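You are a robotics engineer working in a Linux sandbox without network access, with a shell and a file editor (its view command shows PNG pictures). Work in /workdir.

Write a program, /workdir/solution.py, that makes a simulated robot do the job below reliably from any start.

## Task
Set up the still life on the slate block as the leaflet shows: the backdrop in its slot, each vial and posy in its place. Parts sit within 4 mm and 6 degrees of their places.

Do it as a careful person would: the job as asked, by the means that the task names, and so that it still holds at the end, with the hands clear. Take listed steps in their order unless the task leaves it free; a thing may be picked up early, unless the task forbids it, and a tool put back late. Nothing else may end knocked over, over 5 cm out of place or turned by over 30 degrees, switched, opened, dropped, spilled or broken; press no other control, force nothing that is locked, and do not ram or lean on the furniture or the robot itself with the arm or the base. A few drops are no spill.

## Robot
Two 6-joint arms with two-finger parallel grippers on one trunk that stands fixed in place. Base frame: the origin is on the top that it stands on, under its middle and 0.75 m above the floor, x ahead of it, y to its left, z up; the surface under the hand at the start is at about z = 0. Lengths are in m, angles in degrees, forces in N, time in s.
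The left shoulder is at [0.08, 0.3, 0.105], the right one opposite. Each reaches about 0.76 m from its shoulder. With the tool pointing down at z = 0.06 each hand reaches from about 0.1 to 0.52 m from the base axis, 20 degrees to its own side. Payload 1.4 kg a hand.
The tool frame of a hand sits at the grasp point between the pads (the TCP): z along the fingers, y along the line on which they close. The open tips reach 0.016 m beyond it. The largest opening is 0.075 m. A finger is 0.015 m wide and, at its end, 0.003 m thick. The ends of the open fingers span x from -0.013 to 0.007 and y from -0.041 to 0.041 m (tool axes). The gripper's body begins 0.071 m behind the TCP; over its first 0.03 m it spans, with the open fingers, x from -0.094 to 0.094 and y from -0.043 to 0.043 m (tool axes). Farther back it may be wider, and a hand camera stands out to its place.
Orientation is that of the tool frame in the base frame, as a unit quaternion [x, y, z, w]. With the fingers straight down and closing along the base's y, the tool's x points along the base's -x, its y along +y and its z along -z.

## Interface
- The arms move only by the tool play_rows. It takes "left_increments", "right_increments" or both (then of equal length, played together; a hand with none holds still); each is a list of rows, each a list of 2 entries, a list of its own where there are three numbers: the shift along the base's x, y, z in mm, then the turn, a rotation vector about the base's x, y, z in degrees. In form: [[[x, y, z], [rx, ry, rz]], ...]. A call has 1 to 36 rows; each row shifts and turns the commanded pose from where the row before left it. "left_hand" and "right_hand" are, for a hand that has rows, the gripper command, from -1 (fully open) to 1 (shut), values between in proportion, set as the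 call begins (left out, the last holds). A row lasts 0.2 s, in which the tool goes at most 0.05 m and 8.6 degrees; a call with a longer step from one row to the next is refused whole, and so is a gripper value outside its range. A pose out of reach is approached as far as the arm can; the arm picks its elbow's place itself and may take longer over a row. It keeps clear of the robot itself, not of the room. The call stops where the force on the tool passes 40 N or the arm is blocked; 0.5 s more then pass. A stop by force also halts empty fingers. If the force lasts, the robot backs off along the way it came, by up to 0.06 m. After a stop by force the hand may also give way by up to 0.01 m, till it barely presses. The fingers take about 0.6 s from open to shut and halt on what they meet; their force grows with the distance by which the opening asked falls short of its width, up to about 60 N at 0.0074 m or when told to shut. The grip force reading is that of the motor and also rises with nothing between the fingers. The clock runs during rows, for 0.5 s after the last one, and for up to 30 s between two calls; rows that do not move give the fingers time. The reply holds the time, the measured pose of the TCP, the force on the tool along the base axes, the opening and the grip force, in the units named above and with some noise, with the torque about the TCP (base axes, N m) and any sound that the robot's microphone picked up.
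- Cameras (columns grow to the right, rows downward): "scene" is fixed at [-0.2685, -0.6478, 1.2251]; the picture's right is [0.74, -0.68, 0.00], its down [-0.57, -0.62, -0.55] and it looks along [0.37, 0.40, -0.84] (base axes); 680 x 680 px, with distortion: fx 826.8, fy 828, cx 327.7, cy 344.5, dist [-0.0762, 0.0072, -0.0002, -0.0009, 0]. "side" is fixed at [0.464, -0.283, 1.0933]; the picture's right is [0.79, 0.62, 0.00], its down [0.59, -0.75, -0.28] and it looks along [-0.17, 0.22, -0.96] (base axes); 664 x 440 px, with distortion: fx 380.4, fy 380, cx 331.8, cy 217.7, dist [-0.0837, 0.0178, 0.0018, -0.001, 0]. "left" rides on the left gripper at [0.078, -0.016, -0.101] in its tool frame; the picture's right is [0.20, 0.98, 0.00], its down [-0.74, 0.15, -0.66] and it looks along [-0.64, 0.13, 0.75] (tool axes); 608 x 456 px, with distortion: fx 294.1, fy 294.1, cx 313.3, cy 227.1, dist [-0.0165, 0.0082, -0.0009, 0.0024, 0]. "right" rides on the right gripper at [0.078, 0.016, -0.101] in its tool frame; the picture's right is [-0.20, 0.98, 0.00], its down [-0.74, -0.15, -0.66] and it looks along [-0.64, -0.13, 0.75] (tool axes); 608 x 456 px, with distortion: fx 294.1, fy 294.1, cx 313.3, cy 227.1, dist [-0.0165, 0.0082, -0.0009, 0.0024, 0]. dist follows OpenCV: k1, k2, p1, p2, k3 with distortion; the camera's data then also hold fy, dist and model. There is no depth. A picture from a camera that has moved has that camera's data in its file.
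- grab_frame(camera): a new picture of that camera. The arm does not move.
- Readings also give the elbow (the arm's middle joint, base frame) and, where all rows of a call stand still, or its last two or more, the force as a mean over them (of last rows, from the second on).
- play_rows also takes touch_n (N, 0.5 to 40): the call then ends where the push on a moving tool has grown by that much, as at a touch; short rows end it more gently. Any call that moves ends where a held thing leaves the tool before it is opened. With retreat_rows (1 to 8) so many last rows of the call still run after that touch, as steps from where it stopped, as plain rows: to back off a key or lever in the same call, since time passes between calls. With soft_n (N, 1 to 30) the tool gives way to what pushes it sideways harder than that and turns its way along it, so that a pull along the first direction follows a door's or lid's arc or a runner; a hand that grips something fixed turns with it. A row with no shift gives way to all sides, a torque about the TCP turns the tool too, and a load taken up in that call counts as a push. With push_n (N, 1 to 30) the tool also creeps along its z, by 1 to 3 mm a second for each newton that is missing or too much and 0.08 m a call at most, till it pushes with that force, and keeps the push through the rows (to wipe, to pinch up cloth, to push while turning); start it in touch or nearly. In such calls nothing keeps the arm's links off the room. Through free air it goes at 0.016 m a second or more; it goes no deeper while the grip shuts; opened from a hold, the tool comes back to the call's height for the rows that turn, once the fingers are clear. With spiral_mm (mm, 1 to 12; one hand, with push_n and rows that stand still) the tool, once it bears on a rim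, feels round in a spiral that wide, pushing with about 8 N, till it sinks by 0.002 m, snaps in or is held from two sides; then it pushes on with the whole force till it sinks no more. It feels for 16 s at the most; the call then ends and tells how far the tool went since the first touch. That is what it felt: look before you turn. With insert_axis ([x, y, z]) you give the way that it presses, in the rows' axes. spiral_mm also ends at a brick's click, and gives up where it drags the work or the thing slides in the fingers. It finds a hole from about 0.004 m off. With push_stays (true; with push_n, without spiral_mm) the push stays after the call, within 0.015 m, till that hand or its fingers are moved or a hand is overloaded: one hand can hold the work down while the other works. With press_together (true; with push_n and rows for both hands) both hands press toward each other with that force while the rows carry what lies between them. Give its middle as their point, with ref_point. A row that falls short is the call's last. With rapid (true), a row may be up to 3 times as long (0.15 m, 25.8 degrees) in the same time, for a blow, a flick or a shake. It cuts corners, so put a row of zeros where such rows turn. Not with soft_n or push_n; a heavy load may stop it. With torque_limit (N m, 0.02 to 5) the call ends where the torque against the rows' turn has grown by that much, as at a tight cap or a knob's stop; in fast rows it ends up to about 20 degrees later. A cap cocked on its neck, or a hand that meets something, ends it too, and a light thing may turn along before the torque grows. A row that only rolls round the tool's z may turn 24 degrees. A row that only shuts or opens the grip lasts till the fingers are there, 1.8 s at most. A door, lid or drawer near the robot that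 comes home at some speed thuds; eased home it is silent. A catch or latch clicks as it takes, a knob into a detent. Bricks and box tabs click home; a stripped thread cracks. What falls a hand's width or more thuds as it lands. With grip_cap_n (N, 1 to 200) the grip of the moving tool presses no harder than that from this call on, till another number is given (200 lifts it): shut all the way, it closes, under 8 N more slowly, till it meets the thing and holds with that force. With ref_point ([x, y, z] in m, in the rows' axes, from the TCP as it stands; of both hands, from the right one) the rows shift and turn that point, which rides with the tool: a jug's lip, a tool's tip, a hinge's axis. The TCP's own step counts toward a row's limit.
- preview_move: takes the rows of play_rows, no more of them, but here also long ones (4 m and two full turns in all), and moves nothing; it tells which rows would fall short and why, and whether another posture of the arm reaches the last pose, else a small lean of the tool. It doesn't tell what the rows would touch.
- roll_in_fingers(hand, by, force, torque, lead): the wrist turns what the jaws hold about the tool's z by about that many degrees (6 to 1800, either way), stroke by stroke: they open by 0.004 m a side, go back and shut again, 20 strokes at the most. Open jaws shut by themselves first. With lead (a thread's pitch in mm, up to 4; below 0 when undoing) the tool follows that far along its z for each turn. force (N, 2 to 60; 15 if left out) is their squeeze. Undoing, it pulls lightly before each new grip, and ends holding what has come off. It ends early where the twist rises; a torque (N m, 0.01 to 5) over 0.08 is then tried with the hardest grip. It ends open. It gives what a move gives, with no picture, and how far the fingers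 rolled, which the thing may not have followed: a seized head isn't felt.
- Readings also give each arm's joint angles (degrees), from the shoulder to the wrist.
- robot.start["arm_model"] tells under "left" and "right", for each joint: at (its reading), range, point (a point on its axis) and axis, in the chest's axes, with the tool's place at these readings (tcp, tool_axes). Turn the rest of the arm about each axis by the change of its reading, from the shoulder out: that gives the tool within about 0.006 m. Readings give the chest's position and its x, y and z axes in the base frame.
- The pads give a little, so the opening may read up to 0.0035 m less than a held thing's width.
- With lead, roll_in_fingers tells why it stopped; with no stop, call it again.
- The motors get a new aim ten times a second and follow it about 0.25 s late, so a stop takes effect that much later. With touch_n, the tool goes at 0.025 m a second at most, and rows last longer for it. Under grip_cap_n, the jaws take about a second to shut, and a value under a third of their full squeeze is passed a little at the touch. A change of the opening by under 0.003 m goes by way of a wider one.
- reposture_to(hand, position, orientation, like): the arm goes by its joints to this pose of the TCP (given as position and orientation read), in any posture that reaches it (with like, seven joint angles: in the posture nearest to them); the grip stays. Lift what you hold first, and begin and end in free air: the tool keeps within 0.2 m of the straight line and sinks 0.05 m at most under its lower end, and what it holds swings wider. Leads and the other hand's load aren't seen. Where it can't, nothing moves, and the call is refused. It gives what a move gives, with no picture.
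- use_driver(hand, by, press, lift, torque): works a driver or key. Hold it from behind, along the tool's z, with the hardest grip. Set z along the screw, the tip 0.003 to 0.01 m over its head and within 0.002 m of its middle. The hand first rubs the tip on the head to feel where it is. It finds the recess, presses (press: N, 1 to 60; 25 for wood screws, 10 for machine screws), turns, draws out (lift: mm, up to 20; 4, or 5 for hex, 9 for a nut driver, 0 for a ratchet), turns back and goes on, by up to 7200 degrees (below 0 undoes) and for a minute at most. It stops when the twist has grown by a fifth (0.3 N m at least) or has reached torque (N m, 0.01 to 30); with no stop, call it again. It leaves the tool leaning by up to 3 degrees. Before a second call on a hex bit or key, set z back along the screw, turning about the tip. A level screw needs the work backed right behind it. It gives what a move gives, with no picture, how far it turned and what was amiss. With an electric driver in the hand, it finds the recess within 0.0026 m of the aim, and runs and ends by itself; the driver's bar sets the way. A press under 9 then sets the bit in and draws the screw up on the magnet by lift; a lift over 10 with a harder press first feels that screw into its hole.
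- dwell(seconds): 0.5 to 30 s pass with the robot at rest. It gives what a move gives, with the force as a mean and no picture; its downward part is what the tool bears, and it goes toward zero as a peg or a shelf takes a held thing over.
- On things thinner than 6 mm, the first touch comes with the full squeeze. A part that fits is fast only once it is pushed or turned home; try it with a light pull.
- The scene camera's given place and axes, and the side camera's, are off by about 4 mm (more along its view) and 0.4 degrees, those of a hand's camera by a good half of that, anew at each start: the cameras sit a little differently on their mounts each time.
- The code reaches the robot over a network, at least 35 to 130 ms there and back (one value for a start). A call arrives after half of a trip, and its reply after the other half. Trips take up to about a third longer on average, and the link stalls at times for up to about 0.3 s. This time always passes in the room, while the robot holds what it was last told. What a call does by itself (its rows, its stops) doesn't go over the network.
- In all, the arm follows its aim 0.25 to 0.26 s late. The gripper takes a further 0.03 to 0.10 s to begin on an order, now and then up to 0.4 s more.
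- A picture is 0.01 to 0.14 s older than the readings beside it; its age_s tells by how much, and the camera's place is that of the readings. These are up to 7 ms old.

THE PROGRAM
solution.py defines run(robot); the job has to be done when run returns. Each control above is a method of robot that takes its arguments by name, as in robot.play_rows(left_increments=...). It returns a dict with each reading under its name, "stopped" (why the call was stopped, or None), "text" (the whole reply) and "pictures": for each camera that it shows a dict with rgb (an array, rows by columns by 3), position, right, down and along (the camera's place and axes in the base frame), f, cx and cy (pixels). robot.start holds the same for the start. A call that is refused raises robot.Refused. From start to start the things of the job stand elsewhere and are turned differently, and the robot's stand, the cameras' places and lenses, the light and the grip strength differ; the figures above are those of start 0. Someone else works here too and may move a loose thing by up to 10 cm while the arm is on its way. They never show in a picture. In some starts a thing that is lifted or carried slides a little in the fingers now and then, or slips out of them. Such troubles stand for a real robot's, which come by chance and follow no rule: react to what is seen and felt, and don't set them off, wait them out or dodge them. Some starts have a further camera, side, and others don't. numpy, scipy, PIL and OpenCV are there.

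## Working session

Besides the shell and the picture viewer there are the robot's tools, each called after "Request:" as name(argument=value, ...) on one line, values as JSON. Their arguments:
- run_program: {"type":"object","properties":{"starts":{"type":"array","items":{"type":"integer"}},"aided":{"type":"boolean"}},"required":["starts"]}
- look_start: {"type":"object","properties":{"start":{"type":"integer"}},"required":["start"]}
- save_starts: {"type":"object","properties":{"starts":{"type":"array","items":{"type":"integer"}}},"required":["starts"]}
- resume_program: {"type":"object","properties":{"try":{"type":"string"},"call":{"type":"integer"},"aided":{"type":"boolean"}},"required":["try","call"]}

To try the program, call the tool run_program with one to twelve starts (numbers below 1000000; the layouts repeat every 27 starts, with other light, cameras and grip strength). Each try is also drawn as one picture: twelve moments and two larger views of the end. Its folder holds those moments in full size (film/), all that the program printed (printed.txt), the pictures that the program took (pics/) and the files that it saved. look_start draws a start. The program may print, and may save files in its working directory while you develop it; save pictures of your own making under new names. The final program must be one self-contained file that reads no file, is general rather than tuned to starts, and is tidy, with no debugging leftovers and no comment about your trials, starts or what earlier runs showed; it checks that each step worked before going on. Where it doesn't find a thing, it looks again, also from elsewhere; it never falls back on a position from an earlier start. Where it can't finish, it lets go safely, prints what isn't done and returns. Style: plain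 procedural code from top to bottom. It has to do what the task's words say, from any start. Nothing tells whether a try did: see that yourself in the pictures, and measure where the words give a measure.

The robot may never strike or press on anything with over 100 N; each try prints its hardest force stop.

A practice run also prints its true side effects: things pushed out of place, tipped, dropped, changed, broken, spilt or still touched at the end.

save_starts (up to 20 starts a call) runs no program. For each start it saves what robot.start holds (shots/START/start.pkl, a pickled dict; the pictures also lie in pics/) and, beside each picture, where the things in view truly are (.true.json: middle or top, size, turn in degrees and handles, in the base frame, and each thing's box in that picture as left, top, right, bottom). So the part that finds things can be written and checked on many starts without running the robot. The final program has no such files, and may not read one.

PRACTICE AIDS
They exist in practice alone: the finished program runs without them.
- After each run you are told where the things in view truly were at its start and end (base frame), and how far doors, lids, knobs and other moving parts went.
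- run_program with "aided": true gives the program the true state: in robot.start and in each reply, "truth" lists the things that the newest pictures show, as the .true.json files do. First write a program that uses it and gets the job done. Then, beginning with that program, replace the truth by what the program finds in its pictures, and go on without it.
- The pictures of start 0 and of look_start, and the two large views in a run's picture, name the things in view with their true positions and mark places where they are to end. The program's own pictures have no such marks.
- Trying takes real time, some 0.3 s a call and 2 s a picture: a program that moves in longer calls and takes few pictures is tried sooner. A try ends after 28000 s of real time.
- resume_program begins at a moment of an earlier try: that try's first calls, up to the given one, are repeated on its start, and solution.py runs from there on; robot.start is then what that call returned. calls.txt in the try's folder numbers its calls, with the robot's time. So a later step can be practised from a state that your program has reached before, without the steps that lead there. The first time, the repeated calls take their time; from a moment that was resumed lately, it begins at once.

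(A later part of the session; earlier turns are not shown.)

```bash
cd /workdir && cat src/d_see.py
```

```text
from c_room import *
# ---------------------------------------------------------------- what the pictures show

# Colour classes as (hue, half range, least saturation), and contrasts as weights on log red, green and blue.
HUES = {"blue": (221, 20, 0.3), "green": (108, 28, 0.33), "orange": (19, 8, 0.55), "teal": (172, 20, 0.35),
        "pink": (346, 13, 0.42), "yellow": (45, 12, 0.645), "straw": (38, 14, 0.44), "wood": (32, 8, 0.44)}
CONTRASTS = {"dark": (-1, -1, -1), "light": (1.4, 1.4, 1.4), "pale": (-8, 0, 8), "warm": (3.3, 0, -3.3),
             "paper": (-1, 0, 5), "bluer": (-3.3, 0, 3.3), "greener": (-6, 6, 0), "redder": (5, -5, 0),
             "any": (-8, 0, 8)}
EDGE_DOUBT = {"block": 0.15, "board": 0.4, "vial": 0.25, "posy": 0.45}
GLASS = {"blue": "bluer", "green": "greener", "orange": "redder"}
FINGER_HULL = 0.001 * np.array([(3, 0, 16), (-3, 0, 16), (3, 3, 16), (-3, 3, 16), (4, 0, -60), (4, 24, -42),
                                (4, 24, -85), (-60, 0, -40), (-92, 0, -50), (-92, 24, -85)])
WORKSPACE = (-0.05, 0.8), (-0.9, 0.9)
RECENT_MAPS = {}


def feature(rgb, key):
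    """A colour class (0 to 1) or a contrast (about 1 across a clear edge) of colours (n, m, 3)."""
    if key in CONTRASTS:
        return np.log(rgb + 12) @ np.array(CONTRASTS[key], np.float32)
    hue, spread, least = HUES[key]
    hsv = cv2.cvtColor(rgb.astype(np.float32) / 255, cv2.COLOR_RGB2HSV)
    return (np.clip((spread - abs((hsv[..., 0] - hue + 180) % 360 - 180)) / 4 + 0.5, 0, 1)
            * np.clip((hsv[..., 1] - least) / 0.12 + 0.5, 0, 1) * np.clip(hsv[..., 2] / 0.08 - 1, 0, 1))


def smoothed(view):
    return cv2.GaussianBlur(view["rgb"].astype(np.float32), (0, 0), 0.7)


def feature_map(view, key):
    tag = view["number"], key
    RECENT_MAPS[tag] = RECENT_MAPS.pop(tag) if tag in RECENT_MAPS else feature(smoothed(view), key)
    if len(RECENT_MAPS) > 36:
        del RECENT_MAPS[next(iter(RECENT_MAPS))]
    return RECENT_MAPS[tag]


def corners(x, y, z):
    return np.array([(a, b, c) for a in x for b in y for c in z], float)


def mask_robot(view, joints, widths, mount):
    """Notes for each pixel how many centimetres the view is free of the robot."""
    free = np.full(view["rgb"].shape[:2], 255, np.uint8)
    balls = [np.c_[np.linspace(a, b, count), np.full(count, radius)] for a, b, radius, count in (
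        ((0, 0, 0.02), (0, 0, 0.06), 0.05, 2), ((-0.01, 0, 0.11), (-0.161, 0, 0.544), 0.018, 30),
        ((-0.161, 0, 0.544), (-0.161, 0, 0.7), 0.02, 8), ((-0.113, -0.025, 0.669), (-0.113, 0.025, 0.669), 0.05, 2))]
    for hand in HANDS:
        if hand == view["name"]:
            half = widths[hand] / 2
            finger = FINGER_HULL + [0, half, 0]
            for hull in (finger, finger * [1, -1, 1], corners((-0.09, 0.004), (-0.043, 0.043), (-0.1, -0.066)),
                         corners((-0.02, 0.004), (-half, 0.04 - half), (-0.07, -0.058))):
                outline = pixels(view, apply(inverse(mount), hull)).astype(np.int32)
                cv2.fillConvexPoly(free, cv2.convexHull(outline), 0)
        else:
            centres, radii, _, points = arm_balls(hand, joints[hand][None], widths[hand], np.zeros((0, 4)))
            balls += [np.c_[centres[0], radii], np.c_[np.linspace(points[1][0], points[2][0], 9), np.full(9, 0.042)],
                      [np.r_[FOOT[hand] + [0, 0, 0.05], 0.05]]]
    balls = np.vstack(balls)
    balls = balls[np.argsort(-np.linalg.norm(balls[:, :3] - view["pose"][:3, 3], axis=1))]
    local, beyond = apply(inverse(view["pose"]), balls[:, :3]), free.copy()
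    for uv, point, radius in zip(pixels(view, local), local, balls[:, 3]):
        if point[2] > 0.5 * np.linalg.norm(point):
            size = view["f"][0] * (radius + 0.006) * np.linalg.norm(point) / point[2] ** 2
            cv2.circle(beyond, (int(uv[0]), int(uv[1])), int(size), max(100 * (np.linalg.norm(point) - radius) - 4, 0), -1)
    free[[0, -1]], free[:, [0, -1]] = 0, 0
    view["free"] = cv2.erode(np.minimum(free, beyond), np.ones((5, 5), np.uint8))


def uncovered(view, uv, distance=2.54):
    return sample(view["free"], uv) > 100 * distance


# An outline is a list of strokes: points, outward normals, tangents, how deep the inside is, and its feature.

def stroke(a, b, normal, count, key, depth=1.0):
    share = (np.arange(count)[:, None] + 0.5) / count
    return (np.array(a) * (1 - share) + np.array(b) * share, np.tile(np.array(normal, float), (count, 1)),
            np.tile(unit(np.subtract(b, a)), (count, 1)), depth, key)


def ring(centre, radius, count, key):
    angle = np.arange(count) * 2 * np.pi / count
    normal = np.c_[np.cos(angle), np.sin(angle), 0 * angle]
    return centre + radius * normal, normal, np.cross(UP, normal), radius, key


def rectangle(centre, u, v, counts, key):
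    centre, u, v = np.array(centre), np.array(u), np.array(v)
    return [stroke(centre + s * b - a, centre + s * b + a, s * unit(b), count, key, np.linalg.norm(b))
            for a, b, count in ((u, v, counts[0]), (v, u, counts[1])) for s in (-1, 1)]


def flanks(radius, low, high, count, key):
    """Both sides of a round thing that is seen from along -y."""
    return [stroke((s * radius, 0, low), (s * radius, 0, high), (s, 0, 0), count, key, radius) for s in (-1, 1)]


def cap(z, way, key, half=0.003, count=1, y=0.0):
    return stroke((-half, y, z), (half, y, z), (0, 0, way), count, key)


def hole_rings(count, filled=()):
    return [ring(np.array([COLUMN[name] * HOLE_PITCH, HOLE_Y, BLOCK_TOP]), HOLE_RADIUS, count, "dark")
            for name in VIALS if name not in filled]


def rough_outline(name):
    kind = kind_of(name)
    if kind == "vial":
        return flanks(0.009, 0.003, VIAL_HEIGHT[name] - 0.006, 4, name) + [
            cap(-0.002, -1, name), cap(VIAL_HEIGHT[name], 1, name)]
    if kind == "posy":
        return flanks(0.017, 0.15, 0.195, 4, name) + flanks(0.005, 0.0, 0.12, 6, "straw") + [
            cap(0, -1, "straw"), cap(0.2, 1, name, 0.008, 2)]
    if kind == "block":
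        return (rectangle((0, 0, BLOCK_TOP), (BLOCK_HALF[0], 0, 0), (0, BLOCK_HALF[1], 0), (5, 2), "pale") + hole_rings(4)
                + rectangle((0, SLOT_Y, BLOCK_TOP), (SLOT_HALF[0], 0, 0), (0, SLOT_HALF[1], 0), (5, 1), "dark")[:1])
    if kind == "board":
        return rectangle((0, 0, BOARD_HEIGHT / 2), (BOARD_HALF, 0, 0), (0, 0, BOARD_HEIGHT / 2), (6, 6), "pale")[1:] + [
            stroke((s * 0.05, 0, 0), (s * 0.09, 0, 0), (0, 0, -1), 1, "pale") for s in (-1, 1)] + [
            stroke((-0.04, s * 0.032, 0.003), (0.04, s * 0.032, 0.003), (0, s * 0.8, -0.6), 3, "wood") for s in (-1, 1)]
    if kind == "leaflet":
        return rectangle((0, -0.023, 0.1325), (0.21, 0, 0), (0, 0.0735, 0.1325), (8, 6), "paper")
    if kind == "table":
        return rectangle((0, 0, 0), (TABLE_HALF[0] - 0.008, 0, 0), (0, TABLE_HALF[1] - 0.008, 0), (18, 10), "light")
    return rectangle((0, 0, 0.012), (0.013, 0, 0), (0, 0.1, 0), (2, 8), "redder")


def facing(poses, eye):
    """The turn about a round thing's own axis that has it seen from along -y."""
    local = np.einsum("...ij,...i->...j", poses[..., :3, :3], eye - poses[..., :3, 3])
    return about(2, np.arctan2(local[..., 0], -local[..., 1]))


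def fine_outline(name, pose, view):
    """The edges of a thing that show in a view, in the thing's frame."""
    eye = apply(inverse(pose), view["pose"][:3, 3])
    pixel = np.linalg.norm(eye) / view["f"][0]
    if name == "block":
        return block_outline(eye, pixel, view["seated"])
    if name == "board":
        return board_outline(eye, pixel, pose[2, :3])
    if name in VIALS:
        return vial_outline(name, eye, pixel)
    # The fingers squeeze a posy thin along its whole length.
    thin = np.linalg.norm(unit(eye[:2]) * [min(view["gripped"].get(name, 1) / 0.012, 1), 1])
    return round_outline(eye, [cap(0, -1, "warm", 0.003, 5, -0.004 * np.sign(eye[2]))], "warm",
                         [(0.005 * thin, 0.018, 0.09, 20), (0.0058 * thin, 0.007, 0.014, 3), (0.0058 * thin, 0.094, 0.115, 10)])


def block_outline(eye, pixel, seated):
    """The vials that stand in the block count as parts of it."""
    strokes = hole_rings(24, seated)
    if "board" not in seated:
        slot = max(SLOT_HALF[1], 1.1 * pixel / max(unit(eye[1:])[1], 0.3))
        strokes += rectangle((0, SLOT_Y, BLOCK_TOP), (SLOT_HALF[0], 0, 0), (0, slot, 0), (24, 2), "dark")
    for points, normal, tangent, depth, _ in rectangle((0, 0, BLOCK_TOP), (BLOCK_HALF[0], 0, 0), (0, BLOCK_HALF[1], 0), (24, 12), ""):
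        side_seen = unit(eye - points.mean(0)) @ normal[0]
        if side_seen < -0.01:
            strokes.append((points, normal, tangent, depth, "dark"))
        if side_seen * BLOCK_TOP > 4.4 * pixel:
            strokes.append((points * [1, 1, 0], 0 * normal - UP, tangent, depth, "dark"))
        if side_seen > 0.5 * np.linalg.norm(eye) and not (normal[0, 1] > 0 and "board" in seated):
            strokes.append((points, normal, tangent, depth, "any"))
    for name in VIALS:
        if name in seated:
            foot = place_of(name, np.eye(4))[:3, 3]
            strokes += [(points + foot, *rest) for points, *rest in vial_outline(name, eye - foot, pixel, BLOCK_TOP - BLOCK_FLOOR)]
    return strokes


def board_outline(eye, pixel, up):
    near, strokes = np.array([0, np.sign(eye[1]) * BOARD_THICK / 2, 0]), []
    for points, normal, tangent, depth, key in rectangle(
            (0, 0, BOARD_HEIGHT / 2), (BOARD_HALF, 0, 0), (0, 0, BOARD_HEIGHT / 2), (40, 40), "any"):
        rim_seen = unit(eye - points.mean(0)) @ normal[0]
        if rim_seen * BOARD_THICK > 1.5 * pixel and up @ normal[0] > 0.7:
            strokes += [(points - near, normal, tangent, depth, "light"), (points + near, normal, tangent, depth, "dark")]
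        else:
            strokes.append((points - near * np.sign(rim_seen), normal, tangent, depth, key))
    return strokes


def vial_outline(name, eye, pixel, sunk=0.0):
    top, strokes = VIAL_HEIGHT[name] * UP, []
    steep = unit(eye - top)[2]
    points, normal, tangent, depth, _ = ring(top, RIM_RADIUS, 24, "")
    half_rim = np.maximum(1.1 * pixel * np.hypot(normal[:, 1] / max(steep, 0.01), normal[:, 0]), RIM_HALF)
    sharp = half_rim < (0.0024 if sunk else 0.0014)
    for way, key in ((-1, "dark"), (1, "light")):
        strokes.append(((points + way * half_rim[:, None] * normal)[sharp], normal[sharp], tangent[sharp], depth, key))
    if sunk and steep > 0.93:
        return round_outline(eye, strokes, "", [])
    if not sunk and (eye[2] < 0 or top[2] * np.hypot(*unit(eye)[:2]) > 0.004 + 3 * pixel):
        points, normal, tangent, depth, key = ring(np.zeros(3), VIAL_RADIUS, 24, GLASS[name])
        front = normal[:, 1] * np.sign(eye[2]) < -0.45
        strokes.append((points[front], normal[front] - UP, tangent[front], depth, key))
    return round_outline(eye, strokes, GLASS[name], [(VIAL_RADIUS, sunk + 0.004, top[2] - 0.004, 10 if sunk else 16)])


def round_outline(eye, strokes, key, sections):
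    """These strokes and the flanks of round sections, turned to face the eye."""
    away = np.hypot(eye[0], eye[1])
    for radius, low, high, count in sections:
        if away > 3 * radius:
            strokes += [(points * [np.sqrt(1 - (radius / away) ** 2), 1, 1] - [0, radius ** 2 / away, 0], *rest)
                        for points, *rest in flanks(radius, low, high, count, key)]
    spin = facing(np.eye(4), eye).T
    return [(points @ spin, normal @ spin, tangent @ spin, *rest) for points, normal, tangent, *rest in strokes]


def match(views, name, poses, gap):
    """How well each pose's outline parts the thing's colour from its surroundings, and how much of it is in view."""
    strokes = rough_outline(name)
    count = sum(len(s[0]) for s in strokes)
    total, seen = np.zeros(len(poses)), np.zeros(len(poses))
    for view in views:
        rotation = poses[:, :3, :3]
        if name in COLUMN:
            rotation = rotation @ facing(poses, view["pose"][:3, 3])
        rotation = (np.swapaxes(rotation, 1, 2) @ view["pose"][:3, :3]).astype(np.float32)
        origin = apply(inverse(view["pose"]), poses[:, None, :3, 3]).astype(np.float32)
        for points, normal, _, depth, key in strokes:
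            probes = np.vstack([points - normal * min(gap, depth), points + normal * gap]).astype(np.float32)
            uv = pixels(view, probes @ rotation + origin).reshape(len(poses), 2, -1, 2)
            value, free = sample(feature_map(view, key), uv), uncovered(view, uv).all(1)
            total += (np.clip(value[:, 0] - value[:, 1], -0.5, 1) * free).sum(1)
            seen += free.sum(1)
    results = [(total / (seen + 0.6 * count), seen / count)]
    if name == "block":
        results += [match(views, part, place_of(part, poses), gap) for part in views[-1]["seated"] - set(POSIES)]
    return np.sum(results, 0)


def search(views, name, poses, spread, hinge=np.eye(4), gap=0.012):
    """The pose that matches best, starting from these and varying them about the hinge in ever finer steps."""
    score = np.concatenate([match(views, name, poses[k:k + 4000], gap)[0] for k in range(0, len(poses), 4000)])
    for keep in (60, 20, 6, 2, 1):
        poses = poses[np.argsort(-score)[:keep]]
        steps = RANDOM.uniform(-1, 1, (max(60, 600 // len(poses)), 6)) @ spread.T
        steps[0] = 0
        trials = poses[:, None] @ (hinge @ nudge(steps) @ inverse(hinge))
        gap, spread = max(0.7 * gap, 0.004), 0.55 * spread
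        score = match(views, name, trials.reshape(-1, 4, 4), gap)[0].reshape(len(poses), -1)
        poses, score = trials[np.arange(len(poses)), score.argmax(1)], score.max(1)
    return poses[0], score[0]


def level_poses(places, yaws, z=0.0):
    places = np.c_[places[:, :2], np.full(len(places), z)]
    return frame(about(2, np.radians(yaws))[None], places[:, None]).reshape(-1, 4, 4)


def grid(x, y, step):
    return np.stack(np.meshgrid(np.arange(*x, step), np.arange(*y, step), [0.0]), -1).reshape(-1, 3)


def coloured_places(views, key, table, z, count):
    """The spots at this height over the table that most look like the colour."""
    places = grid(*WORKSPACE, 0.006)
    places = places[on_table(table, places, 0.025)] + z * UP
    total, seen = 0.0, 0.5
    for view in views:
        uv = project(view, places)
        free = uncovered(view, uv)
        total, seen = total + sample(feature_map(view, key), uv) * free, seen + free
    return places[np.argsort(-total / seen)[:count]]


def slate_places(views):
    """The spots that are bluer and darker than most."""
    places = grid(*WORKSPACE, 0.012) + BLOCK_TOP * UP
    places = places[np.linalg.norm(places, axis=1) < 0.7]
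    total, seen = 0.0, 0.5
    for view in views:
        uv = project(view, places)
        free = uncovered(view, uv)
        slate = sample(feature_map(view, "pale"), uv) + 0.3 * sample(feature_map(view, "dark"), uv)
        if free.any():
            total, seen = total + np.clip(slate - np.median(slate[free]), 0, 1.5) * free, seen + free
    return places[np.argsort(-total / seen)[:900]]


def find_table(views):
    poses = level_poses(grid((0.0, 0.5), (-0.4, 0.4), 0.02), np.arange(-150, -29, 2.5))
    feet = np.einsum("nij,nki->nkj", poses[:, :2, :2], np.array([[0.06, 0.3], [0.06, -0.3], [0, 0]]) - poses[:, None, :2, 3])
    poses = poses[(abs(feet) < TABLE_HALF).all((1, 2))]
    return search(views, "table", poses, np.diag([0.015, 0.015, 0, 0, 0, 0.025]), gap=0.025)


def likely_poses(views, name, table):
    """Poses from which to search for a thing as it stands or lies on the table, how far to vary them, and how coarsely."""
    if name == "leaflet":
        poses = table @ level_poses(grid((-0.45, 0.45), (-0.1, 0.33), 0.02), np.arange(-30, 31, 5))
        return poses, (0.015, 0.015, 0, 0, 0, 0.06), 0.025
    if name == "block":
        return level_poses(slate_places(views), np.arange(0, 360, 8)), (0.008, 0.008, 0, 0, 0, 0.08), 0.012
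    if name == "board":
        places = coloured_places(views, "wood", table, 0.015, 700)[:, None] + grid((-0.03, 0.04), (-0.03, 0.04), 0.01)
        places = 0.012 * np.unique(np.round(places.reshape(-1, 3) / 0.012), axis=0)
        return level_poses(places, np.arange(0, 180, 7.5), 0.006), (0.008, 0.008, 0, 0.01, 0, 0.08), 0.015
    if name in VIALS:
        return level_poses(coloured_places(views, name, table, VIAL_HEIGHT[name] / 2, 400), [0]), (0.005, 0.005, 0, 0, 0, 0), 0.012
    poses = level_poses(coloured_places(views, name, table, 0.022, 120), np.arange(0, 360, 3))
    return lying(poses, 0.02, POSY_HEAD), (0, 0.005, 0.008, 0.04, 0, 0), 0.012


def find_anywhere(views, name, table):
    """The best matches for a thing, one after the other, each away from those before."""
    poses, spread, gap = likely_poses(views, name, table)
    while len(poses):
        pose = search(views, name, poses, np.diag(spread), frame(position=0.12 * UP * (name in POSIES)), gap)[0]
        yield pose
        poses = poses[np.linalg.norm((poses - pose) @ [0.05, 0, 0, 1], axis=1) > 0.06]


def find_near(views, name, old):
    """The best match for a thing that has been pushed along the table."""
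    poses = old @ level_poses(grid((-0.12, 0.13), (-0.12, 0.13), 0.012), np.arange(-30, 31, 10))
    return search(views, name, poses, np.diag([0.01, 0.01, 0, 0, 0, 0.1]))


def find_rest(views, posies):
    """The best match for the stem rest, near the ends of the posies' stems and across them."""
    middle = np.median(posies, 0)
    return find_near(views, "rest", flat_frame(*middle[:2, 3], yaw_of(middle[:3, 2])))[0]


def find_fallen(views, name, table):
    """The best matches for a vial (either way round) or a posy that lies on the bare table."""
    if name in POSIES:
        poses = level_poses(coloured_places(views, name, table, 0.022, 120), np.arange(0, 360, 3))
        poses = lying(poses, POSY_RESTING + 0.07 * POSY_SLOPE, POSY_HEAD, POSY_SLOPE)
        return [search(views, name, poses, np.diag([0, 0.005, 0.008, 0.04, 0, 0]), frame(position=0.12 * UP))[0]]
    half = VIAL_HEIGHT[name] / 2
    poses = lying(level_poses(coloured_places(views, name, table, VIAL_RADIUS, 150), np.arange(0, 180, 10)), VIAL_RADIUS, half)
    pose = search(views, name, poses, np.diag([0, 0.005, 0.005, 0.1, 0, 0]), frame(position=half * UP))[0]
    return [pose, pose @ frame(about(0, np.pi), 2 * half * UP)]


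def in_sight(eye, points, blockers, inside=False):
    """Which points no obstacle hides from the eye; those marked as inside aren't hidden by one that they lie in."""
    clear = np.ones(np.broadcast_shapes(np.shape(eye), np.shape(points))[:-1], bool)
    for rotation, centre, half, rounding, _ in blockers:
        start, way = (eye - centre) @ rotation, (points - eye) @ rotation + 1e-12
        a, b = (-half - rounding - 0.002 - start) / way, (half + rounding + 0.002 - start) / way
        enter, leave = np.minimum(a, b).max(-1), np.maximum(a, b).min(-1)
        clear &= (enter > leave) | (enter > 1) | (leave < 0) | (inside & (leave > 1))
    return clear


def stands_out(eye, points, lookalikes):
    """Which points have none of these obstacles behind them."""
    return in_sight(eye, eye + 3 * (points - eye), lookalikes)


def colour_shares(views, name, pose, blockers):
    """For each view that shows a vial's body or a posy's head there, how much of that has the part's colour."""
    width, heights = (0.008, (0.16, 0.175, 0.19)) if name in POSIES else (0.005, VIAL_HEIGHT[name] * np.array([0.5, 0.65, 0.8]))
    shares = []
    for view in views:
        eye = view["pose"][:3, 3]
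        points = apply(pose, corners((-width, 0, width), (0,), heights) @ facing(pose, eye).T)
        uv = project(view, points)
        seen = uncovered(view, uv, np.linalg.norm(points - eye, axis=1)) & in_sight(eye, points, blockers)
        if seen.sum() > 5:
            shares.append(sample(feature_map(view, name), uv[seen]).mean())
    return np.array(shares)


def trace(view, to_camera, strokes, reach):
    """For each point of an outline, the nearest fitting edge in the picture: its pixel, its normal, seen, found."""
    points, normal, tangent = (np.vstack([s[k] for s in strokes]) for k in range(3))
    weights = np.vstack([np.tile(CONTRASTS[s[4]], (len(s[0]), 1)) for s in strokes])
    uv = pixels(view, apply(to_camera, points))
    along = unit(pixels(view, apply(to_camera, points + 1e-4 * tangent)) - uv)
    across = np.c_[-along[:, 1], along[:, 0]]
    across *= np.where(((pixels(view, apply(to_camera, points + 1e-4 * normal)) - uv) * across).sum(1) < 0, -1, 1)[:, None]
    steps = np.arange(-reach - 1.5, reach + 1.6, 0.5)
    line = uv[:, None] + across[:, None] * steps[:, None]
    rgb = sample(smoothed(view), [line + k * along[:, None] for k in (-1, 0, 1)]).mean(0)
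    slope = np.linalg.norm(rgb[:, 2:] - rgb[:, :-2], axis=2)
    before, here, after = slope[:, 1:-3], slope[:, 2:-2], slope[:, 3:-1]
    tone = np.einsum("nsc,nc->ns", np.log(rgb + 12), weights)
    contrast = np.clip(tone[:, :-6] - tone[:, 6:], 0.4 * np.concatenate([[s[4] == "any"] * len(s[0]) for s in strokes])[:, None], 1)
    merit = ((here >= before) & (here > after) & (here > 5) & (contrast > 0.15)) * contrast * np.minimum(here / 14, 1)
    merit = merit * np.exp(-(steps[3:-3] / reach) ** 2)
    pick = (np.arange(len(uv)), merit.argmax(1))
    offset = steps[3:-3][pick[1]] + 0.25 * (before - after)[pick] / np.minimum((before - 2 * here + after)[pick], -1e-6)
    seen = uncovered(view, line, np.linalg.norm(apply(to_camera, points), axis=1)[:, None]).all(1)
    return points, uv + across * offset[:, None], across, seen, merit[pick] > 0


def fit(view, name, pose, spread, blockers, lookalikes, start, first_reach):
    """Fits a thing's outline to the edges in a view, within the spread about its expected pose; each stroke may be a little off."""
    x, prior = six_of(inverse(pose) @ start), np.linalg.inv(spread)
    to_camera, doubt = inverse(view["pose"]) @ pose, EDGE_DOUBT[kind_of(name)]
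    swell_doubt = 1e-6 + 0.0005 * (name in POSIES) * view["f"][0] / np.linalg.norm(apply(to_camera, 0.08 * UP))
    eye, swell = view["pose"][:3, 3], 0.0
    for reach in (first_reach, first_reach / 2, 2, 2):
        now = pose @ nudge(x)
        strokes = fine_outline(name, now, view)
        points, uv, across, seen, found = trace(view, to_camera @ nudge(x), strokes, reach + round(abs(swell)))
        if name in VIALS and name == view["in hand"]:  # its rim stands out in front of the fingers
            seen |= points[:, 2] > VIAL_HEIGHT[name] - 0.001
        head = [grown(solids(name, now)[1], -0.008)] if name in POSIES else []
        on_vial = (points[:, 2] > BLOCK_TOP + 0.001) & (name == "block")
        seen &= in_sight(eye, apply(now, points), blockers + head, on_vial) & stands_out(eye, apply(now, points), lookalikes)
        member = np.repeat(np.eye(len(strokes)), [len(s[0]) for s in strokes], 0)
        member = np.c_[member * np.where(on_vial, 0.45, doubt)[:, None], np.full(len(points), swell_doubt)]
        points, uv, across, member = (values[found & seen] for values in (points, uv, across, member))
        varied = to_camera @ nudge(x + 1e-6 * np.eye(7, 6))
        misses = ((pixels(view, points @ np.swapaxes(varied[:, :3, :3], 1, 2) + varied[:, None, :3, 3]) - uv) * across).sum(-1)
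        miss, slopes = misses[6], (misses[:6] - misses[6]).T / 1e-6
        for softness in (0.6, 0.4, 0.3, 0.25, 0.25):
            trust = 6 / (1 + ((miss - swell) / (softness * reach)) ** 2)
            shared = member * trust[:, None]
            offsets = np.linalg.solve(member.T @ shared + np.eye(len(member.T)), shared.T)
            weight = np.diag(trust) - shared @ offsets
            information = slopes.T @ weight @ slopes
            step = np.linalg.solve(information + prior, slopes.T @ weight @ miss + prior @ x)
            x, miss = x - step, miss - slopes @ step
            swell = swell_doubt * offsets[-1] @ miss
    hits, own = int((abs(miss - swell) < 0.7 + member[:, :-1].sum(1)).sum()), block_diag(turn(x[3:]), turn(x[3:] / 2))
    return {"pose": pose @ nudge(x), "hits": hits, "visible": int(seen.sum()), "share": hits / max(seen.sum(), 1),
            "information": own.T @ information @ own,
            "rest": own.T @ np.linalg.solve(information + 0.1 * prior, slopes.T @ weight @ miss)}
```

```bash
cd /workdir && cat src/g_map.py
```

```text
from d_see import *
from f_move import *
# ---------------------------------------------------------------- one estimate of arms, cameras and things

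# What is unknown of an arm: its joints' offsets, play and sag, its camera's mount and its foot.
ARM_DOUBT = 0.001 * np.array([9, 9, 9, 45, 45, 45, 2, 1, 1, 1, 1, 1.3, 0.01, 1.3, 1, 12, 10, 4, 0.01, 3, 1, 2, 2, 2,
                              2.2, 2.2, 2.2, 3.5, 3.5, 3.5, 6, 4, 4, 8, 12, 7])
MOUNT_PART, STAND_PART = slice(24, 30), slice(30, 36)
FIXED_CAMERA_DOUBT = np.array([0.004, 0.004, 0.007, 0.007, 0.007, 0.007])
HAND_VIEW_DOUBT = np.array([0.0004] * 3 + [0.0015] * 3)
RESTING_DOUBT = {"block": (0.01, 0.01, 1e-5, 1e-5, 1e-5, 0.06), "board": (0.01, 0.01, 0.0005, 0.02, 0.002, 0.08),
                 "vial": (0.01, 0.01, 0.0003, 0.002, 0.002, 1e-5), "lying": (0.001, 0.01, 0.01, 0.06, 0.025, 1e-5)}
# How a part may stand in its opening: in any way, and when it has sunk home.
SEATED_DOUBT = {"board": (0.0015, 0.0005, 0.003, 0.035, 0.03, 0.003), "vial": (0.0005, 0.0005, 0.003, 0.01, 0.01, 1e-5),
                "posy": (0.001, 0.001, 0.0015, 0.03, 0.03, 1e-5)}
HOME_DOUBT = {"board": (0.0006, 0.0005, 0.0005, 0.035, 0.004, 0.003), "vial": (0.0005, 0.0005, 0.0008, 0.01, 0.01, 1e-5),
              "posy": SEATED_DOUBT["posy"]}
LEAST_COLOUR = {"vial": 0.08, "posy": 0.2}


def new_unknowns(job, doubt):
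    doubt, first = np.array(doubt, float), len(job["value"])
    job["value"], job["doubt"] = np.r_[job["value"], 0 * doubt], np.r_[job["doubt"], doubt]
    job["spread"] = block_diag(job["spread"], np.diag(doubt ** 2))
    return first + np.arange(len(doubt))


def expect(job, name, pose, doubt=None, hinge=np.eye(4)):
    """From now on the thing is taken to be near this pose: resting on the table, or within a doubt about a hinge."""
    if doubt is None:
        doubt = RESTING_DOUBT[kind_of(name) if pose[2, 2] > 0.5 else "lying"]
        hinge = frame(position=POSY_HEAD * UP if name in POSIES else middle_of(name))
    job["world"][name] = pose
    job["spots"][name] = {"pose": pose, "hinge": hinge, "index": new_unknowns(job, doubt)}


def spot_pose(job, spot):
    return spot["pose"] @ spot["hinge"] @ nudge(job["value"][spot["index"]]) @ inverse(spot["hinge"])


def camera_pose(view, values):
    name = view["name"]
    if name not in HANDS:
        return view["read"] @ nudge(values)
    foot = frame(position=FOOT[name])
    tool = motor_pose(name, view["angles"] + joint_error(name, view["angles"], view["trend"], values))
    mount = view["mount"] @ nudge(values[..., MOUNT_PART] + values[..., len(ARM_DOUBT):])
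    return foot @ nudge(values[..., STAND_PART]) @ inverse(foot) @ tool @ mount


def take_view(job, name, picture=None):
    view = make_view(name, picture or job["robot"].grab_frame(camera=name)["pictures"][name])
    view["index"] = job["index"][name]
    view["gripped"] = {part: job["width"][hand] for hand, (part, _) in job["held"].items()}
    view["in hand"], view["seated"] = job["held"].get(name, [None])[0], set(job["done"])
    if name in HANDS:
        view["index"] = np.r_[view["index"], new_unknowns(job, HAND_VIEW_DOUBT)]
        view["angles"], view["trend"] = motor_angles(name, view["read"] @ inverse(MOUNT[name])), job["trend"][name]
        view["mount"] = MOUNT[name]
    values = job["value"][view["index"]]
    view["pose"] = camera_pose(view, values)
    view["slopes"] = six_of(inverse(view["pose"]) @ camera_pose(view, values + 1e-6 * np.eye(len(values)))).T / 1e-6
    mask_robot(view, job["q"], job["width"], MOUNT[name] @ nudge(values[MOUNT_PART]) if name in HANDS else None)
    for old in job["views"][:-40]:
        del old["rgb"], old["free"]
    job["views"] = job["views"][-40:] + [view]
    return view


def slopes_of(view, spot, seen):
    """How a thing's pose before a camera changes with the unknowns, and which these are."""
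    return np.hstack([adjoint(spot["hinge"]), -adjoint(inverse(seen)) @ view["slopes"]]), np.r_[spot["index"], view["index"]]


def blockers_for(job, names):
    return [solid for other, pose in job["world"].items() if other not in (*names, "table", "unseen") for solid in solids(other, pose)]


def lookalikes_of(job, name):
    """What a posy's stem can be mistaken for: the other stems, and the orange vial unless it stands in that."""
    others = [other for other in (*POSIES, "orange") if name in POSIES and other in job["world"]
              and np.linalg.norm((job["world"][other] - job["world"][name])[:3, 3]) > 0.02]
    return [solid for other in others for solid in solids(other, job["world"][other])]


def sight(job, view, name):
    """Looks for a thing where it is expected: 1 if it is there (and noted), -1 if not, 0 if the view can't tell."""
    spot, pose, blockers = job["spots"][name], job["world"][name], blockers_for(job, [name])
    slopes, index = slopes_of(view, spot, inverse(view["pose"]) @ pose)
    spread = slopes @ job["spread"][np.ix_(index, index)] @ slopes.T + np.diag([0.0005] * 3 + [0.003] * 3) ** 2
    local = apply(inverse(view["pose"]) @ pose, middle_of(name))
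    edge_on = name == view["in hand"] == "board"
    if edge_on or local[2] < 0.3 * np.linalg.norm(local) or match([view], name, pose[None], 0.004)[1][0] < 0.1:
        return 0
    starts = [(pose, 6)] + [(pose, 14)] * (name == view["in hand"])
    if np.sqrt(np.trace(spread[:3, :3])) * view["f"][0] / local[2] > 2:
        starts.append((search([view], name, pose[None], 2 * np.linalg.cholesky(spread), gap=0.008)[0], 6))
    fits = [fit(view, name, pose, 4 * spread, blockers, lookalikes_of(job, name), *start) for start in starts]
    found = max(fits, key=lambda result: result["hits"] * result["share"])
    job.setdefault("log", []).append((name, view, found))  # DEV
    if found["visible"] < (15 if name in COLUMN else 25 if found["share"] > 0.75 else 50):
        return int(name in POSIES and colour_shares([view], name, pose, blockers).sum() > 0.5)
    if found["share"] < 0.55:
        return -1 if found["share"] < 0.4 else 0
    seen = inverse(view["pose"]) @ found["pose"]
    depth = np.r_[local @ seen[:3, :3] * {"vial": 0.03, "posy": 0.15}.get(kind_of(name), 0.003), 0, 0, 0]
    nod = adjoint(frame(position=middle_of(name)))[:, 3:] @ np.cross(unit(local) @ seen[:3, :3], UP) * 0.1 * (name in COLUMN)
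    flaws = adjoint(frame(position=middle_of(name))) * ([0.1] * 3 + [8 if name in COLUMN else 1] * 3) * local[2] / view["f"][0]
    noise = np.outer(depth, depth) + np.outer(nod, nod) + flaws @ flaws.T
    weight = found["information"] @ np.linalg.inv(np.eye(6) + noise @ found["information"])
    job["sightings"].append({"view": view, "spot": spot, "seen": seen, "weight": weight, "rest": found["rest"],
                             "hits": found["hits"], "trust": 1.0})
    job["sightings"][-1]["name"] = name  # DEV
    return 1


def adjust(job):
    """Solves for all unknowns so that they best explain all sightings; those that don't agree lose their trust."""
    value = job["value"]
    for round_ in range(3):
        matrix, pull = np.diag(job["doubt"] ** -2), value / job["doubt"] ** 2
        for note in job["sightings"]:
            view, spot = note["view"], note["spot"]
            if "slopes" not in note:
                note["slopes"], note["index"] = slopes_of(view, spot, note["seen"])
            miss = note["slopes"] @ value[note["index"]]
            if "rgb" in view:
                note["base"] = six_of(inverse(view["pose"] @ note["seen"]) @ spot_pose(job, spot)) + note["rest"] - miss
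            miss = miss + note["base"]
            if round_:
                note["trust"] = 1 / (1 + miss @ note["weight"] @ miss / 16)
            weighted = note["trust"] * note["slopes"].T @ note["weight"]
            matrix[np.ix_(note["index"], note["index"])] += weighted @ note["slopes"]
            pull[note["index"]] += weighted @ miss
        value -= np.linalg.solve(matrix, pull)
        for view in job["views"]:
            view["pose"] = camera_pose(view, value[view["index"]])
    job["spread"] = np.linalg.inv(matrix)
    job["world"].update({name: spot_pose(job, spot) for name, spot in job["spots"].items()})
    for hand in HANDS:
        foot = frame(position=FOOT[hand])
        STAND[hand] = foot @ nudge(arm_values(job, hand)[STAND_PART]) @ inverse(foot)
        JOINT_OFFSET[hand] = arm_values(job, hand)[:6]
    take_readings(job, job["reply"])


def within(job, name, doubt):
    """Whether the pictures allow that a thing is within this smaller doubt of where it was expected."""
    index = job["spots"][name]["index"]
    offset = job["value"][index]
    return offset @ np.linalg.solve(job["spread"][np.ix_(index, index)] + np.diag(doubt) ** 2, offset) < 12


def narrow(job, name, doubt):
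    job["doubt"][job["spots"][name]["index"]] = doubt
    adjust(job)


def astray(job, note, name):
    """Whether a sighting disagrees with all else, and by more than a flaw in the picture could cause."""
    view, points = note["view"], outline_points(job, name)
    seen = apply(view["pose"] @ note["seen"] @ inverse(job["world"][name]), points)
    return (note["trust"] < 0.12 and np.median(np.linalg.norm(seen - points, axis=1)) > 0.003
            and np.median(np.linalg.norm(project(view, seen) - project(view, points), axis=1)) > 2)


def look(job, camera):
    """Takes a picture and tells for each thing whether it is where it is expected."""
    view = take_view(job, camera)
    verdicts = {name: sight(job, view, name) for name in job["spots"]}
    if 1 in verdicts.values():
        adjust(job)
    for note in job["sightings"]:
        for name in verdicts:
            if note["view"] is view and note["spot"] is job["spots"][name] and astray(job, note, name):
                verdicts[name] = -1
    return verdicts


def glance(job, cameras, sought=None):
    """Tells how far these cameras agree that the sought thing is there; any other thing that has gone is a trouble."""
    verdicts = [look(job, camera) for camera in cameras]
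    totals = {name: sum(verdict[name] for verdict in verdicts) for name in job["spots"]}
    missed = [name for name in totals if totals[name] < 0 and name != sought]
    verdicts += [look(job, camera) for camera in job["fixed"] if missed and camera not in cameras]
    gone = [name for name in missed if sum(verdict[name] for verdict in verdicts) < 0]
    for name in gone:
        del job["spots"][name]
    check(not gone, "no longer seen where it was: " + ", ".join(map(title_of, gone)))
    return totals.get(sought)


def try_pose(job, name, views, pose, doubt=None):
    """How well the views bear out a thing in a pose (0 if too few do, -1 if they don't), and the job as it would then stand."""
    trial = dict(job, world=dict(job["world"]), spots=dict(job["spots"]), sightings=[])
    expect(trial, name, pose, doubt)
    if name == "block":
        trial["world"].update({part: place_of(part, pose) for part in job["done"]})
    if name == "board" and doubt is None:
        trial["world"]["holder"] = holder_of(pose)
    verdicts = [sight(trial, view, name) for view in views]
    if name in COLUMN:
        fitted = {note["view"]["number"]: note["view"]["pose"] @ note["seen"] for note in trial["sightings"]}
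        blockers = blockers_for(trial, [name])
        shares = np.concatenate([colour_shares([view], name, fitted.get(view["number"], pose), blockers) for view in views])
        if shares.sum() <= LEAST_COLOUR[kind_of(name)] * len(shares):
            return -1, trial
    votes = list({view["number"] if view["name"] in HANDS else view["name"]: verdict
                  for view, verdict in zip(views, verdicts) if verdict}.values())
    log("    try", name, (pose[:3, 3] * 1000).round(), pose[:3, 2], verdicts)  # DEV
    if not votes or sum(votes) < 0:
        return -1, trial
    job["hunches"][name] = apply(pose, middle_of(name))
    if sum(votes) == 0 or votes.count(1) < (1 if pose is job["world"].get(name) else 2):
        return 0, trial
    hits = sum(note["hits"] for note in trial["sightings"])
    return max(hits, doubt is not None) * votes.count(1) / len(votes), trial


def find(job, name, views, more=()):
    """Searches the views for a thing anywhere on the table or in further poses; the one whose outline fits best counts."""
    trials = [try_pose(job, name, views, pose, doubt) for pose, doubt in more]
    for pose in itertools.islice(find_anywhere(views, name, job["world"]["table"]), 3):
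        trials.append(try_pose(job, name, views, pose))
        merit, best = max(trials, key=lambda trial: trial[0])
        if merit >= 0:
            break
    if merit > 0:
        job.update(best, sightings=job["sightings"] + best["sightings"])
        adjust(job)
    return merit > 0


def viewpoints(job, hand, names, points, near, far):
    """Postures from which a hand's camera sees these points of things: the postures, the eyes and the share in sight."""
    count, middle = 12000, np.mean(points, 0)
    along = unit(RANDOM.normal(size=(count, 3)))
    along[:, 2] = -abs(along[:, 2])
    right = unit(np.cross(RANDOM.normal(size=(count, 3)), along))
    axes = np.stack([right, np.cross(along, right), along], -1)
    cameras = frame(axes @ about(1, RANDOM.uniform(-0.4, 0.4, count)) @ about(0, RANDOM.uniform(-0.45, -0.25, count)),
                    middle - along * RANDOM.uniform(near, far, (count, 1)))
    q, room = joints_for(hand, cameras @ inverse(MOUNT[hand]))
    q, cameras = q[room > 0.06][:1500], cameras[room > 0.06][:1500]
    if len(q):
        clear = clearance(hand, q, obstacles_for(job, hand, berth=0.06 if job["held"] else 0.035), job["width"][hand]) > 0.03
        q, cameras = q[clear], cameras[clear]
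    eyes = cameras[:, :3, 3]
    x, y, z = np.moveaxis((points - eyes[:, None]) @ cameras[:, :3, :3], -1, 0)
    in_picture = (abs(x) < 0.93 * z) & (y > -0.7 * z) & (y < np.maximum(-0.2 * z, abs(x) - 0.45 * z))
    unhidden = in_sight(eyes[:, None], points, blockers_for(job, names) + body_solids(hand, job["q"][OTHER[hand]]))
    return q, eyes, (in_picture & unhidden & stands_out(eyes[:, None], points, lookalikes_of(job, names[0]))).mean(1)


def outline_points(job, name):
    points = np.vstack([stroke_[0] for stroke_ in rough_outline(name)])
    return apply(job["world"][name], points[points[:, 2] < (0.125 if name in POSIES else 1)])


def free_hands(job):
    return [hand for hand in HANDS if hand not in job["held"]]


def doubt_at(job, name, point):
    """The covariance of a point of a thing, in the base's axes; height counts less."""
    spot = job["spots"][name]
    slopes = np.diag([1, 1, 0.5]) @ job["world"][name][:3, :3] @ adjoint(shifted(spot["hinge"], -point))[:3]
    return slopes @ job["spread"][np.ix_(spot["index"], spot["index"])] @ slopes.T


def view_closely(job, name, doubt):
    """Brings a free hand's camera near a part, to look across the way in which it is in doubt; lists the hand that went."""
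    base, points = VIAL_OF.get(name, "block"), outline_points(job, name)
    if name != base and np.linalg.norm(off_place(job, name)) < 0.15:
        points = np.vstack([points, outline_points(job, base)[::3]])
    options = []
    for hand, (near, far) in itertools.product(free_hands(job), ((0.16, 0.38), (0.38, 0.65))):
        q, eyes, share = viewpoints(job, hand, [name, base], points, near, far)
        offsets = eyes - points.mean(0)
        merit = (3 * share - 2 * (unit(offsets) @ doubt * unit(offsets)).sum(1) / np.trace(doubt) - 3 * np.linalg.norm(offsets, axis=1)
                 - (name in COLUMN) * unit(offsets)[:, 2] ** 2 - 0.3 * np.linalg.norm((q - job["q"][hand]) * JOINT_LEVER, axis=1))
        options += [(merit[k] + RANDOM.uniform(0, 0.2), hand, q[k]) for k in np.flatnonzero(share > 0.4)]
    if not options:
        return []
    _, hand, posture = max(options, key=lambda option: option[0])
    return [hand] if try_travel(job, hand, posture) else []


def inspect(job, name, point, wanted):
    """Looks at a part, also from nearer, till a point of it is known to so many metres; above 0 if it is where expected."""
    middle = apply(job["world"][name], middle_of(name))
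    cameras = [camera for camera in free_hands(job) + job["fixed"] + list(job["held"])
               if camera not in HANDS or unit(apply(inverse(tool_of(job, camera) @ MOUNT[camera]), middle))[2] > 0.55]
    verdict = glance(job, cameras, name)
    for _ in range(2 if wanted > 0.0015 else 4):
        doubt = doubt_at(job, name, point)
        log("    inspect", name, verdict, np.sqrt(np.linalg.eigvalsh(doubt)[-1]).round(4))  # DEV
        if verdict < 1 or np.linalg.eigvalsh(doubt)[-1] > wanted ** 2:
            verdict += glance(job, view_closely(job, name, doubt), name)
    return verdict


def off_place(job, name):
    return apply(job["world"][name], middle_of(name)) - apply(place_of(name, job["world"]["block"]), middle_of(name))


def survey(job):
    """Finds the table and all things from high up, looking again from elsewhere for those not seen at first."""
    for camera in job["fixed"]:
        take_view(job, camera, job["robot"].start["pictures"][camera])
    table = find_table(job["views"])[0]
    for hand in HANDS:
        lift_clear(job, hand, table)
    for hand, inward in zip(HANDS, (-1, 1)):
        set_fingers(job, hand, 0.03, 1)
        for angle in (1.2, 0.6, 0.0):
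            try_travel(job, hand, LOOKOUT + inward * np.array([angle, 0, 0, 0, 0, 1.7]))
            for camera in [hand] + job["fixed"] * (angle > 1):
                take_view(job, camera)
    job["world"]["unseen"] = np.eye(4)
    for round_ in range(9):
        if find_all(job):
            job["world"]["rest"] = find_rest(job["views"], [job["world"][name] for name in POSIES])
            del job["world"]["unseen"]
            return
        hunches = [point for name, point in job["hunches"].items() if name not in job["spots"]]
        look_around(job, hunches[0] if hunches and round_ % 3 < 2 else None)
    check(False, "not found: " + ", ".join(name for name in THINGS if name not in job["world"]))


def find_all(job):
    views, fixed = job["views"], [view for view in job["views"] if view["name"] not in HANDS]
    job["world"]["table"] = find_table(views)[0]
    if "block" not in job["spots"] and not (find(job, "block", fixed) and anchor(job, views) or find(job, "block", views)):
        return False
    job["world"]["table"] = find_table(views)[0]
    job["world"]["leaflet"] = next(find_anywhere(views, "leaflet", job["world"]["table"]))
    return all([name in job["spots"] or find(job, name, views) for name in THINGS])


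def anchor(job, views):
    for view in views:
        if view["name"] in HANDS and sight(job, view, "block") > 0:
            adjust(job)
    return True


def look_around(job, near=None):
    """More pictures of the table, or of the part of it near a point, with both hands and the fixed cameras."""
    for hand in 2 * free_hands(job):
        if near is None:
            point = FOOT[hand] + RANDOM.uniform((0.1, -0.3, 0), (0.5, 0.3, 0))
        else:
            point = (near + RANDOM.normal(0, 0.05, 3)) * [1, 1, 0]
        q, eyes, share = viewpoints(job, hand, THINGS, point[None] + 0.04 * UP, 0.3, 0.6)
        if len(q) and try_travel(job, hand, q[np.argmax(share + unit(eyes - point)[:, 2])]):
            look(job, hand)
    for camera in job["fixed"]:
        look(job, camera)


def calibrate(job):
    """Views the block and the board from very different postures, which shows how each arm is off."""
    for hand in HANDS:
        used = [job["q"][hand]]
        for name in ("block", "board", "block", "block", "orange", "block", "teal", "block", "block"):
            for near, far in ((0.2, 0.33), (0.3, 0.5)):
                q, _, share = viewpoints(job, hand, [name], outline_points(job, name), near + 0.06 * (name == "board"), far)
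                q = q[share > 0.65]
                if len(q) > 15:
                    apart = np.linalg.norm((q[:, None] - np.array(used)) * [1, 1, 1, 1, 1, 0.6], axis=2)
                    used.append(q[np.argmax(apart.min(1) - 0.25 * apart[:, -1])])
                    try_travel(job, hand, used[-1])
                    if -1 in look(job, hand).values():
                        glance(job, job["fixed"] + [hand])
                    break
        park(job, hand)
    job["sightings"] = []
    expect(job, "block", job["world"]["block"], [1e-5] * 6)
    for view in job["views"]:
        for name in THINGS:
            sight(job, view, name)
    adjust(job)
    for name in ("table", "leaflet", "rest"):
        job["world"][name] = search(job["views"], name, job["world"][name][None], np.diag([0.02, 0.02, 0, 0, 0, 0.05]))[0]
    job["world"]["holder"] = holder_of(job["world"]["board"])
    job["calibrated"] = True
    save(job, "cal")  # DEV


def begin(robot):
    job = {"robot": robot, "fixed": [name for name in robot.start["pictures"] if name not in HANDS],
           "value": np.zeros(0), "doubt": np.zeros(0), "spread": np.zeros((0, 0)), "index": {},
           "views": [], "sightings": [], "spots": {}, "world": {}, "held": {}, "exit": {}, "done": set(), "mishaps": 0,
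           "straightened": dict.fromkeys(THINGS, 0), "hunches": {}, "unconfirmed": set(), "calibrated": False,
           "grip known": False, "grip shown": False, "adrift": set(), "read": {}, "q": {}, "width": {},
           "trend": {hand: np.zeros(6) for hand in HANDS}, "droop": {hand: np.zeros(6) for hand in HANDS}}
    for hand in HANDS:
        STAND[hand], JOINT_OFFSET[hand] = np.eye(4), np.zeros(6)
        job["index"][hand] = new_unknowns(job, ARM_DOUBT)
    for camera in job["fixed"]:
        job["index"][camera] = new_unknowns(job, FIXED_CAMERA_DOUBT)
    take_readings(job, robot.start)
    job["aim"] = dict(job["read"])
    return job
```

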